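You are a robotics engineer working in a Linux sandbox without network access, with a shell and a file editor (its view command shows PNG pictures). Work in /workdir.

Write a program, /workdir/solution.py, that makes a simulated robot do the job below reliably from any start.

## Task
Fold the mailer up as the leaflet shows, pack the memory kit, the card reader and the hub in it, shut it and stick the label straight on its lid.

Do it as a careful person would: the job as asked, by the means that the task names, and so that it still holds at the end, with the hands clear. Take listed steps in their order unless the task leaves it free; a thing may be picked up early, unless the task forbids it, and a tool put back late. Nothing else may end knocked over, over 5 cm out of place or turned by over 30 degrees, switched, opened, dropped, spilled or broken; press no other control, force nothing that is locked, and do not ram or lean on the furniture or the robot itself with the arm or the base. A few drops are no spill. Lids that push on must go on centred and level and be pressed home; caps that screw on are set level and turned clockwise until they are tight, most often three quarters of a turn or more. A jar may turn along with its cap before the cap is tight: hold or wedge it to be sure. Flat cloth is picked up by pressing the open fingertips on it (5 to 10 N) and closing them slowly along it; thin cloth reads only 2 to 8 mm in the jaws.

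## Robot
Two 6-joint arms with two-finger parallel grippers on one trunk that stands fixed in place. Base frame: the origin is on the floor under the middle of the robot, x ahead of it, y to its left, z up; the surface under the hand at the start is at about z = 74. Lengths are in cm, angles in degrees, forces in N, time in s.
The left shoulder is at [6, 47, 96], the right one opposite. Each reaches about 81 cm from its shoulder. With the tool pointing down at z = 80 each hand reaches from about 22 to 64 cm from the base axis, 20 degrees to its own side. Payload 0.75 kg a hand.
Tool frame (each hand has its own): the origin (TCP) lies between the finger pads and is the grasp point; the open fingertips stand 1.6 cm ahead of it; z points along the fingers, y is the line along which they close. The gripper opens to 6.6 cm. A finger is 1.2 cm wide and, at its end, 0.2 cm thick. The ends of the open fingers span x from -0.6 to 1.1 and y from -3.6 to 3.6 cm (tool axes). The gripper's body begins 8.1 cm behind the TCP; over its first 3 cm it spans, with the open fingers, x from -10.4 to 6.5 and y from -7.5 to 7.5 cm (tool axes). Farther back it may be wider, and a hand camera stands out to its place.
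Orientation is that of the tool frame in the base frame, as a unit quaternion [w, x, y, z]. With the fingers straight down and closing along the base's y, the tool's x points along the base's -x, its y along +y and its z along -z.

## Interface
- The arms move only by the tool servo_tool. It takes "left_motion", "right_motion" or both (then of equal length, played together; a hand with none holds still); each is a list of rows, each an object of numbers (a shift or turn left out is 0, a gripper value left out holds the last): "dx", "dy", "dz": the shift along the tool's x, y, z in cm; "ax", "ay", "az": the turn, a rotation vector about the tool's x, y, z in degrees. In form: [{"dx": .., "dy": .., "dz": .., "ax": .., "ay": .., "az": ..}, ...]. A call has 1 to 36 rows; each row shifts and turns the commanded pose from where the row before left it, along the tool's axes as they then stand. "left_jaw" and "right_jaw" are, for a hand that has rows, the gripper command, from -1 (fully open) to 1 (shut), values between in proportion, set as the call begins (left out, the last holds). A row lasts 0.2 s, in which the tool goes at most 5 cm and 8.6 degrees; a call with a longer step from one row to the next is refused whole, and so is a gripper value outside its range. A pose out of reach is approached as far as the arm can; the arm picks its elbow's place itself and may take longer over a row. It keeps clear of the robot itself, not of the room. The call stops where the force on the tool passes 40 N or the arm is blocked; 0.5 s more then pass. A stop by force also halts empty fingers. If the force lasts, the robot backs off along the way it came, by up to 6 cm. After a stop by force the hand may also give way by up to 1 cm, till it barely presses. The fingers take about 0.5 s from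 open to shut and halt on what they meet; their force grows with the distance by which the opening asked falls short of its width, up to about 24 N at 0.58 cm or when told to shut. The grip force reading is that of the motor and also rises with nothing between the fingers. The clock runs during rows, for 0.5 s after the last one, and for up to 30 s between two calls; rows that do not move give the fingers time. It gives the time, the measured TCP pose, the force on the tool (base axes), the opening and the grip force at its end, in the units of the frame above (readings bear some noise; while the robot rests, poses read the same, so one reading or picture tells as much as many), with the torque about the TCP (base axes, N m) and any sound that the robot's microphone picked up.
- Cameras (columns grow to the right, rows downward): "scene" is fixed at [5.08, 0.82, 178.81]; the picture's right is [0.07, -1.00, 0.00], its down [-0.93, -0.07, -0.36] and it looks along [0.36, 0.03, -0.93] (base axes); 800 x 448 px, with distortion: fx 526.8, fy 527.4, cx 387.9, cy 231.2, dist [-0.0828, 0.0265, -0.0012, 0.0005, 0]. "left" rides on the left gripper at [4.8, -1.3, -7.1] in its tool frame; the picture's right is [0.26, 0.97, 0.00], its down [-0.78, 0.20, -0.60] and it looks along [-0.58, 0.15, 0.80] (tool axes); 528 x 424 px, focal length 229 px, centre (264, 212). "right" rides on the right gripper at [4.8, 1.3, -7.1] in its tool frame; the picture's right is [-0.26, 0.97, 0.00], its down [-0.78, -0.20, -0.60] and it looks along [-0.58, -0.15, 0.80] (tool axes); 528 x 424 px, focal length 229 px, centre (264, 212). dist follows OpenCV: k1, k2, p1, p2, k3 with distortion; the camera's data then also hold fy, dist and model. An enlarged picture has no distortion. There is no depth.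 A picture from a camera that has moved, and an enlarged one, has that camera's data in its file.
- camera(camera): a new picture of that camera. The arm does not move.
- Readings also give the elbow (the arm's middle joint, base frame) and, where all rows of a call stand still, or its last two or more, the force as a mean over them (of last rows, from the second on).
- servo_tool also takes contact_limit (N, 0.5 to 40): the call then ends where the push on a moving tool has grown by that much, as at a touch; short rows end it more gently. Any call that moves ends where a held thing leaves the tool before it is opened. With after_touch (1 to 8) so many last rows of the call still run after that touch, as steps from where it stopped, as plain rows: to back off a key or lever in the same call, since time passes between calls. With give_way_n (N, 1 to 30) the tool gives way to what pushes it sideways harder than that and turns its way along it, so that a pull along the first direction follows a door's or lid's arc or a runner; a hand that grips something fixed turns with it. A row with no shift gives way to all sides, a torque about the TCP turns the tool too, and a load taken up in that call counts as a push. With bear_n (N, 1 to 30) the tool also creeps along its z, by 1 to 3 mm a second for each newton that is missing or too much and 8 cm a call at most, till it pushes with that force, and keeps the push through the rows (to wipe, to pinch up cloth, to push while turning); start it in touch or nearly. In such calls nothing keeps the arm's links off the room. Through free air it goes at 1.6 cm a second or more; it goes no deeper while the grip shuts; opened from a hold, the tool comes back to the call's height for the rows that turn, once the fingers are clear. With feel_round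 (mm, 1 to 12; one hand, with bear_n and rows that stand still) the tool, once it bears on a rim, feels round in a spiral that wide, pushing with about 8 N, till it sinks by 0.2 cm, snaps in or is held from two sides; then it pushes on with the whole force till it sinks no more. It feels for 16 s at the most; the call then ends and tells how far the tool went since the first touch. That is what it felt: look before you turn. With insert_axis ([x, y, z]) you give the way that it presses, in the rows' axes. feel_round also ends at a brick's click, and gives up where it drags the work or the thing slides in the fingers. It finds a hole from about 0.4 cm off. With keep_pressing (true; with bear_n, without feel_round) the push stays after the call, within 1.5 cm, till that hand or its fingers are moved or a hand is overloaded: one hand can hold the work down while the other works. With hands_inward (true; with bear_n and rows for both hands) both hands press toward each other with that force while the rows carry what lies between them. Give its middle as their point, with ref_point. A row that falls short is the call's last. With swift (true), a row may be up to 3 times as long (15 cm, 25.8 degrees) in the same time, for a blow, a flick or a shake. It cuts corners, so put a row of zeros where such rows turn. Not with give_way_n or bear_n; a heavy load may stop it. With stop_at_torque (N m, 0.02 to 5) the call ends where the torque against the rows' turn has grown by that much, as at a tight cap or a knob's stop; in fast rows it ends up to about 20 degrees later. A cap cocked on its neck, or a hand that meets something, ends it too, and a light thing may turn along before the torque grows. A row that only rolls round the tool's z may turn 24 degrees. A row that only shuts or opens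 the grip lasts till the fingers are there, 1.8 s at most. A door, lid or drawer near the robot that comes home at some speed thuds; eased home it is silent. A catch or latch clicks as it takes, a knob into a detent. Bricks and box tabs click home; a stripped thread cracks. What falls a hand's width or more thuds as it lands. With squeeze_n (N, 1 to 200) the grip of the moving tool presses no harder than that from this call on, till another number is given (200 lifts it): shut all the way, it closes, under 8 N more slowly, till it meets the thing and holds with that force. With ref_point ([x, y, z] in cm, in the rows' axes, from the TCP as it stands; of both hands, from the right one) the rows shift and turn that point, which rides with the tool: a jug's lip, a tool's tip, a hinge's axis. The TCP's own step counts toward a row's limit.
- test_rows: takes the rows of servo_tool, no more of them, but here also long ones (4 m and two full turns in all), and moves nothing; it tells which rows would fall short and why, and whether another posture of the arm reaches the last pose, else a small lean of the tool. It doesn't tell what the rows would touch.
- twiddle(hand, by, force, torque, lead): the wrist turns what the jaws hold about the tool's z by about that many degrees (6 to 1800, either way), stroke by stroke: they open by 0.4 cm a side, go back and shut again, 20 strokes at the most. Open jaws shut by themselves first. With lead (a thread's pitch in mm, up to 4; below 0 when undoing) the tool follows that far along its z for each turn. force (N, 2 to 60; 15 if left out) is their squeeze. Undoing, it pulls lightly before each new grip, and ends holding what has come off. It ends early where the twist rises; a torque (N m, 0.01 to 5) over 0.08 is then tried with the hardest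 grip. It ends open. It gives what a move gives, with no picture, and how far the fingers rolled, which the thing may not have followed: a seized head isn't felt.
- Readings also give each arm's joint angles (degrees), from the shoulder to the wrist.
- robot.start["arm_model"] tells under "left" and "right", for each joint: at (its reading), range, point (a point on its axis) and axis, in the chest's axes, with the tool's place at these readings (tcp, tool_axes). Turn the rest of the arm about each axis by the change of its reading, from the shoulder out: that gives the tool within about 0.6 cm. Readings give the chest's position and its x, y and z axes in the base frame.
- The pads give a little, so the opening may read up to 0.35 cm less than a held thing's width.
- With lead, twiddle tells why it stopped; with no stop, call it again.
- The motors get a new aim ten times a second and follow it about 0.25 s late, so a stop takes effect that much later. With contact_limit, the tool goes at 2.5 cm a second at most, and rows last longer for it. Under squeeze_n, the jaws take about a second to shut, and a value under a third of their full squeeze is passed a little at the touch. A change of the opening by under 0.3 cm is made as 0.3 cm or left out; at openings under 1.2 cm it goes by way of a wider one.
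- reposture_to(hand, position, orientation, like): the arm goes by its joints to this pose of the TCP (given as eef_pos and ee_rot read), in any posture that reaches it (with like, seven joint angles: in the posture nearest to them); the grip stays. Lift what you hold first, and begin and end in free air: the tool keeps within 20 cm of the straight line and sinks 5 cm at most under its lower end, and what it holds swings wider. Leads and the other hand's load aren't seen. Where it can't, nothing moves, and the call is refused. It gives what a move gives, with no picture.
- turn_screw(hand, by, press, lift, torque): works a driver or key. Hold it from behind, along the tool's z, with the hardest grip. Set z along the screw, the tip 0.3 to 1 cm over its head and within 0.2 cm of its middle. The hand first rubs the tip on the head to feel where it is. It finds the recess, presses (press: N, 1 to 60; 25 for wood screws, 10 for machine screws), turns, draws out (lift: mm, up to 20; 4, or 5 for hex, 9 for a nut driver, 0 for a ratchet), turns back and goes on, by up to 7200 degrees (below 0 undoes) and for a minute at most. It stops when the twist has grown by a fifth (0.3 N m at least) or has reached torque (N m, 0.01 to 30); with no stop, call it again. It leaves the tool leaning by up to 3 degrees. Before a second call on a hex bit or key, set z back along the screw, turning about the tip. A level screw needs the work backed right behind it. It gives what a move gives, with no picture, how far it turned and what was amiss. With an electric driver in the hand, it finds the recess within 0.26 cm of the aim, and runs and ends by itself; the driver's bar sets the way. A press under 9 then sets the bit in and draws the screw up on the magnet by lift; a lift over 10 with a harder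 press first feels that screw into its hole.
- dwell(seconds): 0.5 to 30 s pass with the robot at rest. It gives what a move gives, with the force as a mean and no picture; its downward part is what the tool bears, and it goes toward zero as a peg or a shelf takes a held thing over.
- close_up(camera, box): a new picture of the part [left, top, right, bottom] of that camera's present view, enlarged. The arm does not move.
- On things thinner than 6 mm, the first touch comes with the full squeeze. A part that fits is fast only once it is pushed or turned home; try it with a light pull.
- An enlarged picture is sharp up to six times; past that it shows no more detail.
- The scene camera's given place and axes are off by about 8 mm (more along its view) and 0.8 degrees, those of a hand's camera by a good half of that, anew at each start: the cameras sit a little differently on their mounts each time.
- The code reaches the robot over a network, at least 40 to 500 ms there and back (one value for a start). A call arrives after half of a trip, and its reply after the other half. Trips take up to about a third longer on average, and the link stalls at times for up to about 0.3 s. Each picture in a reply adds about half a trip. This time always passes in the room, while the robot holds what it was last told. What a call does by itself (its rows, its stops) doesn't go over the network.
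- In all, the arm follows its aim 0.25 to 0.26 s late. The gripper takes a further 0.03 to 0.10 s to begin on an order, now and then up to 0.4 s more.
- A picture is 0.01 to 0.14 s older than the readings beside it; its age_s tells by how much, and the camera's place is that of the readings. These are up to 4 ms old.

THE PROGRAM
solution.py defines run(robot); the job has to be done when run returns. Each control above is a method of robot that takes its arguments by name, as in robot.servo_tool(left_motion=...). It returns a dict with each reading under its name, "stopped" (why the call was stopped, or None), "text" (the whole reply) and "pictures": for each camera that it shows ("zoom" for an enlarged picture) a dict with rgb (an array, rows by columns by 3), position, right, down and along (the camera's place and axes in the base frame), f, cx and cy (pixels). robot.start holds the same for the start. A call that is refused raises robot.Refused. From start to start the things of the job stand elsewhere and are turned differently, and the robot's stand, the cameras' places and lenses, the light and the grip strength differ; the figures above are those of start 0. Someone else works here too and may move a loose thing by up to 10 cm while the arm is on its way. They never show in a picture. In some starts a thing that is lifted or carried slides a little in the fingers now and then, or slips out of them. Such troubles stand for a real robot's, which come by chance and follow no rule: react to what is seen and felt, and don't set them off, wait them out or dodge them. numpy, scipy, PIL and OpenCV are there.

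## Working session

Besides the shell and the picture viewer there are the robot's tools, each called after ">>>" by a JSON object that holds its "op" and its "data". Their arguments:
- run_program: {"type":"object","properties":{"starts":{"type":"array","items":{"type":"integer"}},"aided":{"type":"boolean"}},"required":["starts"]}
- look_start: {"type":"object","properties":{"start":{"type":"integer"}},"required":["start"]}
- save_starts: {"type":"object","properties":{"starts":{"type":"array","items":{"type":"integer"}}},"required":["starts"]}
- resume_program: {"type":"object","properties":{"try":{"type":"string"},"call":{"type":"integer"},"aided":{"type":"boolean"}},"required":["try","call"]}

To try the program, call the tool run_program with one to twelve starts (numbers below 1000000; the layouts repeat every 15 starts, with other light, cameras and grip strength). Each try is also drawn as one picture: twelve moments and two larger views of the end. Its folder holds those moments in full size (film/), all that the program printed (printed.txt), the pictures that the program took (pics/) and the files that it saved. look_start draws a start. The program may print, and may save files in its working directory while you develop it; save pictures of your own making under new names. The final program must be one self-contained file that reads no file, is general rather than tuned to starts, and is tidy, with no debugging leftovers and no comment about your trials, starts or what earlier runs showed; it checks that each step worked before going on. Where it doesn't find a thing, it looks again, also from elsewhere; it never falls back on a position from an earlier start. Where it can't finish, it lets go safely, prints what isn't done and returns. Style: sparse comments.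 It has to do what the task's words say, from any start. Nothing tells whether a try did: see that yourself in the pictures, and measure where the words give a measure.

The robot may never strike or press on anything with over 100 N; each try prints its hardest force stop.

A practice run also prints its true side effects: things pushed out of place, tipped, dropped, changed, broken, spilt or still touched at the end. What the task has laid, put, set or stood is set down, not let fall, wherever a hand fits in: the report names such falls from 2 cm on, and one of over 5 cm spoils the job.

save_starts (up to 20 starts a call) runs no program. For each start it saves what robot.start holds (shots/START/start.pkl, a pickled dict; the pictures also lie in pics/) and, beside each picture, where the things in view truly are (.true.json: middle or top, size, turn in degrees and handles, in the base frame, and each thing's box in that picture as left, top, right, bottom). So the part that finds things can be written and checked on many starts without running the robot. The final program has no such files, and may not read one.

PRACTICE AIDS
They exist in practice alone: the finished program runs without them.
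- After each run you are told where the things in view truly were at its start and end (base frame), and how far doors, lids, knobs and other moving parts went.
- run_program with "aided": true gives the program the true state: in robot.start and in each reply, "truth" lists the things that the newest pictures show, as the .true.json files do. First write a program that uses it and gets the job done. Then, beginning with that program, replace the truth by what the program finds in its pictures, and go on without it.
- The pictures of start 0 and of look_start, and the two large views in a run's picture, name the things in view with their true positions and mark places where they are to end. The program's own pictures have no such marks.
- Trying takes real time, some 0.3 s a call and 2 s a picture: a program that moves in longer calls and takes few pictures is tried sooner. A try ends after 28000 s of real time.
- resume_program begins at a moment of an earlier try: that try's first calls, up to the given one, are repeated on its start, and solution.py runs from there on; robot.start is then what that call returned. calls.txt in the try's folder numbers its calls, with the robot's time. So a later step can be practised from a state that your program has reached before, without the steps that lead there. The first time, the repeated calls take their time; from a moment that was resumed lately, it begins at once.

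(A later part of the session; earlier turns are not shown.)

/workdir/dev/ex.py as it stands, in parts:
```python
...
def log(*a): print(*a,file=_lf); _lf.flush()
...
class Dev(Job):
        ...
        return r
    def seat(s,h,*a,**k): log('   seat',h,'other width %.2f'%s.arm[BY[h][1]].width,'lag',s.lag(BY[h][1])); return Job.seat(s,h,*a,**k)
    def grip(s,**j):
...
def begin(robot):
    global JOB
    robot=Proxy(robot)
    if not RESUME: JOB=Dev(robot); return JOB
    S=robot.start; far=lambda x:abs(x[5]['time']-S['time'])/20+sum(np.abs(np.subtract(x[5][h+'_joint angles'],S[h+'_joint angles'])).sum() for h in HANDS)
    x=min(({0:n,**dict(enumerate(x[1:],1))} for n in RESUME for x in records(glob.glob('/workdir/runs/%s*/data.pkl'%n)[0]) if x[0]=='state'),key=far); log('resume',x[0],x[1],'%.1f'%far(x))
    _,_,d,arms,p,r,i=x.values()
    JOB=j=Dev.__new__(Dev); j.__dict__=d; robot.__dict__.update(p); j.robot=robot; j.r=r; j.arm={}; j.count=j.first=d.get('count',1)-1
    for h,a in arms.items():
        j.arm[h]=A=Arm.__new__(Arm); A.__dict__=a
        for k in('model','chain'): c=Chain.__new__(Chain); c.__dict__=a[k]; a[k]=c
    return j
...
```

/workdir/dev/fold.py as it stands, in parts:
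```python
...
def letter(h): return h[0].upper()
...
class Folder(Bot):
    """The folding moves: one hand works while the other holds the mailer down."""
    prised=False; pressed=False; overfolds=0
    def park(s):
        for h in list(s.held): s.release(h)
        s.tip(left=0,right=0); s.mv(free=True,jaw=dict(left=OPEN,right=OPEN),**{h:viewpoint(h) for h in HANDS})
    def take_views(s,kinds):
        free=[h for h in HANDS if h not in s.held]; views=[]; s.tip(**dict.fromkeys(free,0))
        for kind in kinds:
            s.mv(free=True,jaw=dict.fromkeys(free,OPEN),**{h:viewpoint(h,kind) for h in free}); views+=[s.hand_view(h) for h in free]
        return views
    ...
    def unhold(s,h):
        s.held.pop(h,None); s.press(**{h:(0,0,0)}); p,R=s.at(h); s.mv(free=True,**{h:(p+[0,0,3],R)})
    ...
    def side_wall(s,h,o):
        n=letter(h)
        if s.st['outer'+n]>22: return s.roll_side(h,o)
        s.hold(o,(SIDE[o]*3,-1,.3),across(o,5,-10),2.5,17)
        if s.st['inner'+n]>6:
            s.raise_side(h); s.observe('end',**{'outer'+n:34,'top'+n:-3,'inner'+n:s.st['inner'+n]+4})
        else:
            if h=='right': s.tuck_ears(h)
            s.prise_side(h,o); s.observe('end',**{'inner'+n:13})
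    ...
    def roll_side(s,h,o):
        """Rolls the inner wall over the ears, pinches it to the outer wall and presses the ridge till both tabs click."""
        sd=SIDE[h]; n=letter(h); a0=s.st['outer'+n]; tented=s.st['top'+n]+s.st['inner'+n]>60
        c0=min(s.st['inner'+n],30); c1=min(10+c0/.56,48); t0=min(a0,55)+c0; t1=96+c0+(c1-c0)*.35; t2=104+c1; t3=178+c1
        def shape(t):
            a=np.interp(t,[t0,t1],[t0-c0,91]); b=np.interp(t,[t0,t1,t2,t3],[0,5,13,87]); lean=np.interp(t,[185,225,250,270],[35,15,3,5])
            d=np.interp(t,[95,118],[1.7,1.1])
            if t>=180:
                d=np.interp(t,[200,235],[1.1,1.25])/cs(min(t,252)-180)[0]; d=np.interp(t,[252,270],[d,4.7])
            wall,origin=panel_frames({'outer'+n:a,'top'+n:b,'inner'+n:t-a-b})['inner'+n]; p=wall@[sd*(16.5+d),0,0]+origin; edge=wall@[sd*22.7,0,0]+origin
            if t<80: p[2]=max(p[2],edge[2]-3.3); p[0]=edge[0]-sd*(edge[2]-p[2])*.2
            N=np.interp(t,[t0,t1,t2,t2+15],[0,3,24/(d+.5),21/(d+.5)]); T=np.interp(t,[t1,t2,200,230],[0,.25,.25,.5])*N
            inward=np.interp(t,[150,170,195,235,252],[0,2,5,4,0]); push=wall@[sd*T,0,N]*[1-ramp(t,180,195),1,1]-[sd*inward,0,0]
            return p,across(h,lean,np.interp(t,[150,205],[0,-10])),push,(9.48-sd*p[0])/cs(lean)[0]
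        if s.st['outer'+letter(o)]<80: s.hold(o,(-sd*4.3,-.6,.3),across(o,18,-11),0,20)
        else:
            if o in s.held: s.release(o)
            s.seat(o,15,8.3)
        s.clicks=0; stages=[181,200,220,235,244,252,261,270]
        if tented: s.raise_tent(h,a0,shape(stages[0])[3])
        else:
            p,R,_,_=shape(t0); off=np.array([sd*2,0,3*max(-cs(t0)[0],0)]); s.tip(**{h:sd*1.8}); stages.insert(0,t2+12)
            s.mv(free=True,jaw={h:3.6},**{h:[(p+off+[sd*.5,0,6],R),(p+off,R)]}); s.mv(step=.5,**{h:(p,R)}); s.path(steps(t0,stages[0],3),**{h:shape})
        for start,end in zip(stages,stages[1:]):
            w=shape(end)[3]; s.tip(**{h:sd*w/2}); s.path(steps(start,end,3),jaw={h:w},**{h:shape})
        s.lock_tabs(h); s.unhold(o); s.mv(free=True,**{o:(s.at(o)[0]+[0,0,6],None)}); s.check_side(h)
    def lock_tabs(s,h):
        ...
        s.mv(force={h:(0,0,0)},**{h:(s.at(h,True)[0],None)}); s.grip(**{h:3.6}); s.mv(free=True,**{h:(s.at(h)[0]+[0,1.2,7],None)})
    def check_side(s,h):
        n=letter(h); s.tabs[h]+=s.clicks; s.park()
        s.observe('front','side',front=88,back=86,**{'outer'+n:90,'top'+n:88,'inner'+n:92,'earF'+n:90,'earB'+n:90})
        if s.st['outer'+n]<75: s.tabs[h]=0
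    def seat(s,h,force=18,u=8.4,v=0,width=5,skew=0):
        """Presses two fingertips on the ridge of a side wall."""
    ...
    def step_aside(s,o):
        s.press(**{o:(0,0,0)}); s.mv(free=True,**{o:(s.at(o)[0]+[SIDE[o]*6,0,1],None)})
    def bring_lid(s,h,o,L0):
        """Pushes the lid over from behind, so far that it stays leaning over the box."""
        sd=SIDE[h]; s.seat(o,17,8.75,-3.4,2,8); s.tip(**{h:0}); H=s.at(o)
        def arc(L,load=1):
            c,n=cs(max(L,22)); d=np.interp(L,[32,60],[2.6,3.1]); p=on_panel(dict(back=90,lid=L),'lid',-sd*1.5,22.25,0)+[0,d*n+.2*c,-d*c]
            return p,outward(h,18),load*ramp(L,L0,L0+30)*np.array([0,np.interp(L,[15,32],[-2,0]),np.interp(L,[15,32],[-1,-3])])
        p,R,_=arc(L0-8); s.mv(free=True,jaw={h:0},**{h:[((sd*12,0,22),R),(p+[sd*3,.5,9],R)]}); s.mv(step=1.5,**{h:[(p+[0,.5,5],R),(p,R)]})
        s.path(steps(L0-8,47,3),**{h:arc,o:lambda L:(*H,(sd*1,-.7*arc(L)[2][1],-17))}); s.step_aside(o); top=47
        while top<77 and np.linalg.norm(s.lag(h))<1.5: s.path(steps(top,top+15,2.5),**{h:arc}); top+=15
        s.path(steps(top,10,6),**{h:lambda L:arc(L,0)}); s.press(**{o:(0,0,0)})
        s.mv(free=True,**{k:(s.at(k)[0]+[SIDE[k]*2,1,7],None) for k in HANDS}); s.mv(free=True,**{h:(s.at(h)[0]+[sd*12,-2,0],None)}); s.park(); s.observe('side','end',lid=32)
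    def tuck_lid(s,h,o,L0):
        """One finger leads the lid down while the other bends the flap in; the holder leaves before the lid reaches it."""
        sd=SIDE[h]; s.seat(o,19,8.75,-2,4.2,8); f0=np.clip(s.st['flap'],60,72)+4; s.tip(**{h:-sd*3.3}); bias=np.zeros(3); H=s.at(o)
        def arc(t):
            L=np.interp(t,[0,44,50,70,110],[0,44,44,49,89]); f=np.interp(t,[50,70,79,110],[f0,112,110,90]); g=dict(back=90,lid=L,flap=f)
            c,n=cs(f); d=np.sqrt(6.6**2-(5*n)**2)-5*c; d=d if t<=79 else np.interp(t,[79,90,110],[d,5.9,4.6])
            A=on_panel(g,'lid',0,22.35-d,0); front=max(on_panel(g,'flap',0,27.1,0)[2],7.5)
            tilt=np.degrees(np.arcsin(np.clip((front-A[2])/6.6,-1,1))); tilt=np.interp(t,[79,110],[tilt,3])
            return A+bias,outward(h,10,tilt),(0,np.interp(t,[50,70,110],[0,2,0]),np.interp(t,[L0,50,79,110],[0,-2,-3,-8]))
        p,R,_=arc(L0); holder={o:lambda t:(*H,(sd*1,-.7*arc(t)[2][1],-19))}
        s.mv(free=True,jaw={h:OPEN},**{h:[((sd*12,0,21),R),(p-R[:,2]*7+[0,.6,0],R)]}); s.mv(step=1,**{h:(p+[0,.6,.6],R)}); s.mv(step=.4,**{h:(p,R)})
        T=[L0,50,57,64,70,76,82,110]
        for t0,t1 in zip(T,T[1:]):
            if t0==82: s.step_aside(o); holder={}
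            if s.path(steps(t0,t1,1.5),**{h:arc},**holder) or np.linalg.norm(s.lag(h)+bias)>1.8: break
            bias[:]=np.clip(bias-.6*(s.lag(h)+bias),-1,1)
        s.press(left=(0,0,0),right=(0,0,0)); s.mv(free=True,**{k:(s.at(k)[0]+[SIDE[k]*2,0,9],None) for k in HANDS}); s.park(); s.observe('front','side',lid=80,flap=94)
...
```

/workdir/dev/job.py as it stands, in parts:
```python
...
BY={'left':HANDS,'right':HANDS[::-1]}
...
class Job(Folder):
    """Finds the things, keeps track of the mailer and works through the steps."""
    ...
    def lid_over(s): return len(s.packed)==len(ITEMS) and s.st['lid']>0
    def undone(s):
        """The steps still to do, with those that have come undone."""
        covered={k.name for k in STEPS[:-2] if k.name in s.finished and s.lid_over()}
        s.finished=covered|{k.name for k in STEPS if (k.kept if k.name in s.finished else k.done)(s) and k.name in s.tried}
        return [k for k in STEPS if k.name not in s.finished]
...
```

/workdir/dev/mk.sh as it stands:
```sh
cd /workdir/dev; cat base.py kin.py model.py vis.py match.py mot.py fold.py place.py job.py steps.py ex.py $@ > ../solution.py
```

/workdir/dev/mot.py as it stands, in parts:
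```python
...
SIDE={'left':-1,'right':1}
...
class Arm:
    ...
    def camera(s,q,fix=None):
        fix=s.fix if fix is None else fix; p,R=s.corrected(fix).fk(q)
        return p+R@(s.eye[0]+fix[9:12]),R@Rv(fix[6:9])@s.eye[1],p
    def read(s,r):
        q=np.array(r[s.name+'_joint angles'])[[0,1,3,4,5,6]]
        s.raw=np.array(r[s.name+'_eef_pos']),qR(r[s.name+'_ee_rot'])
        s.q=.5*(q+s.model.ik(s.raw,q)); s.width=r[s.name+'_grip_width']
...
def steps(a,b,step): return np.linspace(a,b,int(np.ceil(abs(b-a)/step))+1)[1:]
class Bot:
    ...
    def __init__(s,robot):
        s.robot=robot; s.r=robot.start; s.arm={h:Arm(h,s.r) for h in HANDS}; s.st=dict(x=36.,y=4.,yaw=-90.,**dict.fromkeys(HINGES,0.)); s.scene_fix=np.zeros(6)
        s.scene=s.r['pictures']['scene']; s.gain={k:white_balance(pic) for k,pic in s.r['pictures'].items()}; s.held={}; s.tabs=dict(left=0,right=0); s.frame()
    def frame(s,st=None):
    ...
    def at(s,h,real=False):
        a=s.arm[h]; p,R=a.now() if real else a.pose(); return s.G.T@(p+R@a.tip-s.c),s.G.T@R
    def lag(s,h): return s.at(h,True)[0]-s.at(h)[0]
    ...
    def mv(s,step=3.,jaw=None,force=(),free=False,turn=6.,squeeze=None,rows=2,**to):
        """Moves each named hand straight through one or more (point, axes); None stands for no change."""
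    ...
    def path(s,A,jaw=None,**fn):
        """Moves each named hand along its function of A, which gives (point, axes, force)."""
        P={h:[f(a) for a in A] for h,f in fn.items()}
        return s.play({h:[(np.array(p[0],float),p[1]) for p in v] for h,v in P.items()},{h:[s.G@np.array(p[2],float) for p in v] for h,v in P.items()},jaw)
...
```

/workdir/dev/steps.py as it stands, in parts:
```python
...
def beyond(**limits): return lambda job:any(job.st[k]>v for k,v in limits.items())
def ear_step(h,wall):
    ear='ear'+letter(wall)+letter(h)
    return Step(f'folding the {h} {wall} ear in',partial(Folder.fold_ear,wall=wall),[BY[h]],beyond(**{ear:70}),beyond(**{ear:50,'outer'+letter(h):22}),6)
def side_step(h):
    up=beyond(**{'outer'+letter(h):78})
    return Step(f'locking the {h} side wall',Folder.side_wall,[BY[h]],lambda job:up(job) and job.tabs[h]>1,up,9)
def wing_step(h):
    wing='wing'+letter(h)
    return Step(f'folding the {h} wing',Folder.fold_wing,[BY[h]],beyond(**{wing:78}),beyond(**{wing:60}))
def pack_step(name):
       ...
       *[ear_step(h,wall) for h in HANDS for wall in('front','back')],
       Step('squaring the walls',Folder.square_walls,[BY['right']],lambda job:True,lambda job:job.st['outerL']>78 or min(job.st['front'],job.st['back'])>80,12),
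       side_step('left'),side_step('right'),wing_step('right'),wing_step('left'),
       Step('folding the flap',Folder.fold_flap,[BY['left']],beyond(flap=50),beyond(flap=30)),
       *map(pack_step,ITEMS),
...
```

```bash
cd /workdir/dev; python - <<'E'
def sub(f,*pairs):
    s=open(f).read()
    for a,b in pairs:
        assert s.count(a)==1,(f,a,s.count(a)); s=s.replace(a,b)
    open(f,'w').write(s)
sub('fold.py',
("""        if s.st['outer'+n]>22: return s.roll_side(h,o)
""","""        if s.st['outer'+n]>78: return s.press_ridge(h)
        if s.st['outer'+n]>22: return s.roll_side(h,o)
"""),
("s.mv(free=True,**{o:(s.at(o)[0]+[0,0,6],None)}); s.check_side(h)","s.mv(free=True,**{o:(s.at(o)[0]+[0,0,6],None)}); s.check_side(h,s.clicks>1)"),
("""    def check_side(s,h):
        n=letter(h); s.tabs[h]+=s.clicks; s.park()
""","""    def press_ridge(s,h):
        \"\"\"Drives home the tabs of a wall that stands, but was not heard to click.\"\"\"
        s.seat(h,20); s.unhold(h); s.check_side(h,True)
    def check_side(s,h,home):
        n=letter(h); s.park()
"""),
("        if s.st['outer'+n]<75: s.tabs[h]=0\n","        s.locked[h]=home and s.st['outer'+n]>78\n"),
("prised=False; pressed=False; overfolds=0","prised=False; pressed=False; overfolds=0; ridge=8.75"),
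("sd=SIDE[h]; s.seat(o,17,8.75,-3.4,2,8); s.tip","sd=SIDE[h]; s.seat(o,17,s.ridge,-4.1,1.6,15); s.tip"),
("s.seat(o,19,8.75,-2,4.2,8)","s.seat(o,19,s.ridge,-2,4.2,8)"),
("""-17))}); s.step_aside(o); top=47
        while top<77 and np.linalg.norm(s.lag(h))<1.5: s.path(steps(top,top+15,2.5),**{h:arc}); top+=15
""","""-17))}); top=47
        if np.linalg.norm(s.lag(h))>1: s.ridge=min(s.ridge+.3,9.4)
        else:
            s.step_aside(o)
            while top<77 and np.linalg.norm(s.lag(h))<1.5: s.path(steps(top,top+15,2.5),**{h:arc}); top+=15
"""),
('''"""Pushes the lid over from behind, so far that it stays leaning over the box."""''','''"""Pushes the lid over from behind till it stays leaning over the box; if the wing meets the holder, that sits farther out next time."""'''))
sub('mot.py',("s.tabs=dict(left=0,right=0)","s.locked={}"))
sub('place.py',("s.tabs=dict(left=0,right=0)","s.locked={}"))
sub('steps.py',("lambda job:up(job) and job.tabs[h]>1,up,9)","lambda job:job.locked.get(h),up,9)"),
("beyond(**{wing:78}),beyond(**{wing:60}))","beyond(**{wing:78}),always)"),("beyond(flap=50),beyond(flap=30))","beyond(flap=50),always)"),
("[BY['right']],lambda job:True,","[BY['right']],always,"),("def ear_step(","def always(job): return True\ndef ear_step("))
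sub('job.py',("if k.name in s.finished and s.lid_over()}","if k.name in s.finished and s.packed}"))
sub('ex.py',("""def seat(s,h,*a,**k): log('   seat',h,'other width %.2f'%s.arm[BY[h][1]].width,'lag',s.lag(BY[h][1])); return Job.seat(s,h,*a,**k)""",
"""def seat(s,h,*a,**k): Job.seat(s,h,*a,**k); log('   seat',h,a,'lag',s.lag(h))"""),
("j.robot=robot; j.r=r;","j.robot=robot; j.locked=d.get('locked') or {h:n>1 for h,n in d.get('tabs',{}).items()}; j.r=r;"))
E
grep -n "tabs" *.py | grep -E '^(fold|job|mot|place|steps|main|ex|dry)\.py' | cut -c1-150; python dry.py 0 7 2>&1 | cut -c1-900
cat > ../solution.py <<'E'
import numpy as np
def run(robot):
    S=robot.start; print({k:S[k] for k in('left_eef_pos','left_grip_width','right_eef_pos')})
    robot.camera(camera='scene'); robot.camera(camera='left'); robot.camera(camera='right')
    seen={}
    c=S['pictures']['scene'] if 'scene' in S.get('pictures',{}) else robot.camera(camera='scene')['pictures']['scene']
    for P in([30,15,80],[36,15,80],[27.5,6,78],[38,6,78],[33,6,76],[33,17,78]):
        d=np.array(P)-c['position']; x=c['cx']+c['f']*(d@c['right'])/(d@c['along']); y=c['cy']+c['f']*(d@c['down'])/(d@c['along'])
        r=robot.close_up(camera='scene',box=[int(x-40),int(y-22),int(x+40),int(y+22)]); seen.update({t['name']:t for t in r['truth']})
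    for n,t in seen.items(): print(n,t.get('now'),t.get('centre'),t.get('yaw'))
E
sed -n 376,402p ../runs/125_start180/calls.txt | tr '\n' ';'; sed -n 366,392p ../runs/126_start180/calls.txt | tr '\n' ';'
```

```text
ex.py:114:    JOB=j=Dev.__new__(Dev); j.__dict__=d; robot.__dict__.update(p); j.robot=robot; j.locked=d.get('locked') or {h:n>1 for h,n in d.get('tabs
fold.py:167:        """Rolls the inner wall over the ears, pinches it to the outer wall and presses the ridge till both tabs click."""
fold.py:191:        s.lock_tabs(h); s.unhold(o); s.mv(free=True,**{o:(s.at(o)[0]+[0,0,6],None)}); s.check_side(h,s.clicks>1)
fold.py:192:    def lock_tabs(s,h):
fold.py:193:        """Rocks and presses the pinched wall; one that is pinched flat is kept under load, or its tabs would spring out."""
fold.py:201:        """Drives home the tabs of a wall that stands, but was not heard to click."""
Traceback (most recent call last):
  File "/workdir/dev/dry.py", line 46, in <module>
    j=Dry(SimpleNamespace(start=ST)); j.L=LAY[k]; j.out={}; j.rows=0; j.moves=''; m=pose(LAY[k]['mailer']); m.pop('z'); j.st.update(m); j.work()
                                                                                                                                        ~~~~~~^^
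  File "job", line 216, in work
  File "job", line 216, in <genexpr>
  File "/workdir/dev/dry.py", line 41, in calibrate
    def calibrate(s): s.frame(dict(x=36,y=4,yaw=-90)); s.look_round([(16,0,25,5,0,0)]); s.frame(dict(x=35,y=s.st['y']*.6,yaw=-90)); s.look_round(ROUND); s.frame(); return True
                                                       ~~~~~~~~~~~~^^^^^^^^^^^^^^^^^^^
  File "job", line 16, in look_round
    for h,v in paths.items():
  File "mot", line 96, in mv
TypeError: Dry.play() takes from 3 to 5 positional arguments but 6 were given
376 734.1 s close_up;377 737.8 s servo_tool;378 738.9 s servo_tool;379 743.4 s servo_tool;380 747.8 s servo_tool;381 749.1 s servo_tool;382 750.5 s servo_tool;383 752.1 s servo_tool;384 753.7 s servo_tool;385 756.1 s servo_tool;386 757.9 s servo_tool;387 765.7 s servo_tool;388 767.6 s servo_tool;389 769.8 s servo_tool;390 772.0 s servo_tool;391 773.8 s servo_tool;392 775.2 s servo_tool;393 776.5 s servo_tool;394 778.0 s servo_tool;395 779.9 s servo_tool;396 781.3 s servo_tool;397 782.9 s servo_tool;398 784.2 s servo_tool;399 785.9 s servo_tool;400 787.6 s servo_tool;401 789.5 s servo_tool;402 791.2 s servo_tool;366 670.1 s close_up;367 671.8 s servo_tool;368 673.0 s servo_tool;369 677.4 s servo_tool;370 681.7 s servo_tool;371 683.1 s servo_tool;372 684.5 s servo_tool;373 686.1 s servo_tool;374 687.7 s servo_tool;375 690.0 s servo_tool;376 691.8 s servo_tool;377 699.9 s servo_tool;378 700.1 s close_up;379 702.2 s servo_tool;380 702.5 s close_up;381 704.9 s servo_tool;382 705.1 s close_up;383 707.5 s servo_tool;384 707.8 s close_up;385 709.7 s servo_tool;386 710.0 s close_up;387 711.5 s servo_tool;388 711.8 s close_up;389 713.2 s servo_tool;390 714.8 s servo_tool;391 715.1 s close_up;392 716.6 s servo_tool;
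```

```bash
cd /workdir/dev; ls; cat cfg.py; cat mk.sh; wc -l base.py kin.py model.py vis.py match.py mot.py fold.py place.py job.py steps.py main.py ex.py; cat ../solution.py
```

```text
bak
base.py
c1.py
c2.py
c3.py
c4.py
c5.py
cfg.py
data.py
dbg.py
dry.py
e1.py
e10.py
e11.py
e12.py
e13.py
e14.py
e15.py
e16.py
e17.py
e18.py
e19.py
e2.py
e20.py
e21.py
e22.py
e23.py
e3.py
e4.py
e5.py
e6.py
e7.py
e8.py
e9.py
ex.py
ex_066.py
final.py
final_v1.py
fmt.py
fold.py
job.py
job_042.py
job_066.py
kin.py
l.sh
last.sh
lay.py
lay2.py
lf.sh
load.py
ls.sh
main.py
match.py
mk.sh
model.py
model_066.py
mont.py
mot.py
mot_066.py
names.py
odd.py
off.py
pk.py
place.py
plan.py
q.sh
rect.py
s.sh
same.py
sl.py
sr.py
steps.py
tplan.py
tslab.py
tv.sh
tvis.py
v1.py
v10.py
v11.py
v12.py
v2.py
v3.py
v4.py
v5.py
v6.py
v7.py
v8.py
v9.py
vis.py
vis_066.py
vis_v1.py
w.sh
ORACLE=False
WATCH=('roll_side','mv:lock_tabs'); EVERY=99
def ZOOM(s,tag): return [SIDE['left' if s.tabs['left']<2 else 'right']*8.5,0,5],9
cd /workdir/dev; cat base.py kin.py model.py vis.py match.py mot.py fold.py place.py job.py steps.py ex.py $@ > ../solution.py
   13 base.py
   37 kin.py
   45 model.py
  213 vis.py
   32 match.py
  123 mot.py
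  288 fold.py
   47 place.py
  236 job.py
   26 steps.py
    7 main.py
  131 ex.py
 1198 total
import numpy as np
def run(robot):
    S=robot.start; print({k:S[k] for k in('left_eef_pos','left_grip_width','right_eef_pos')})
    robot.camera(camera='scene'); robot.camera(camera='left'); robot.camera(camera='right')
    seen={}
    c=S['pictures']['scene'] if 'scene' in S.get('pictures',{}) else robot.camera(camera='scene')['pictures']['scene']
    for P in([30,15,80],[36,15,80],[27.5,6,78],[38,6,78],[33,6,76],[33,17,78]):
        d=np.array(P)-c['position']; x=c['cx']+c['f']*(d@c['right'])/(d@c['along']); y=c['cy']+c['f']*(d@c['down'])/(d@c['along'])
        r=robot.close_up(camera='scene',box=[int(x-40),int(y-22),int(x+40),int(y+22)]); seen.update({t['name']:t for t in r['truth']})
    for n,t in seen.items(): print(n,t.get('now'),t.get('centre'),t.get('yaw'))
```

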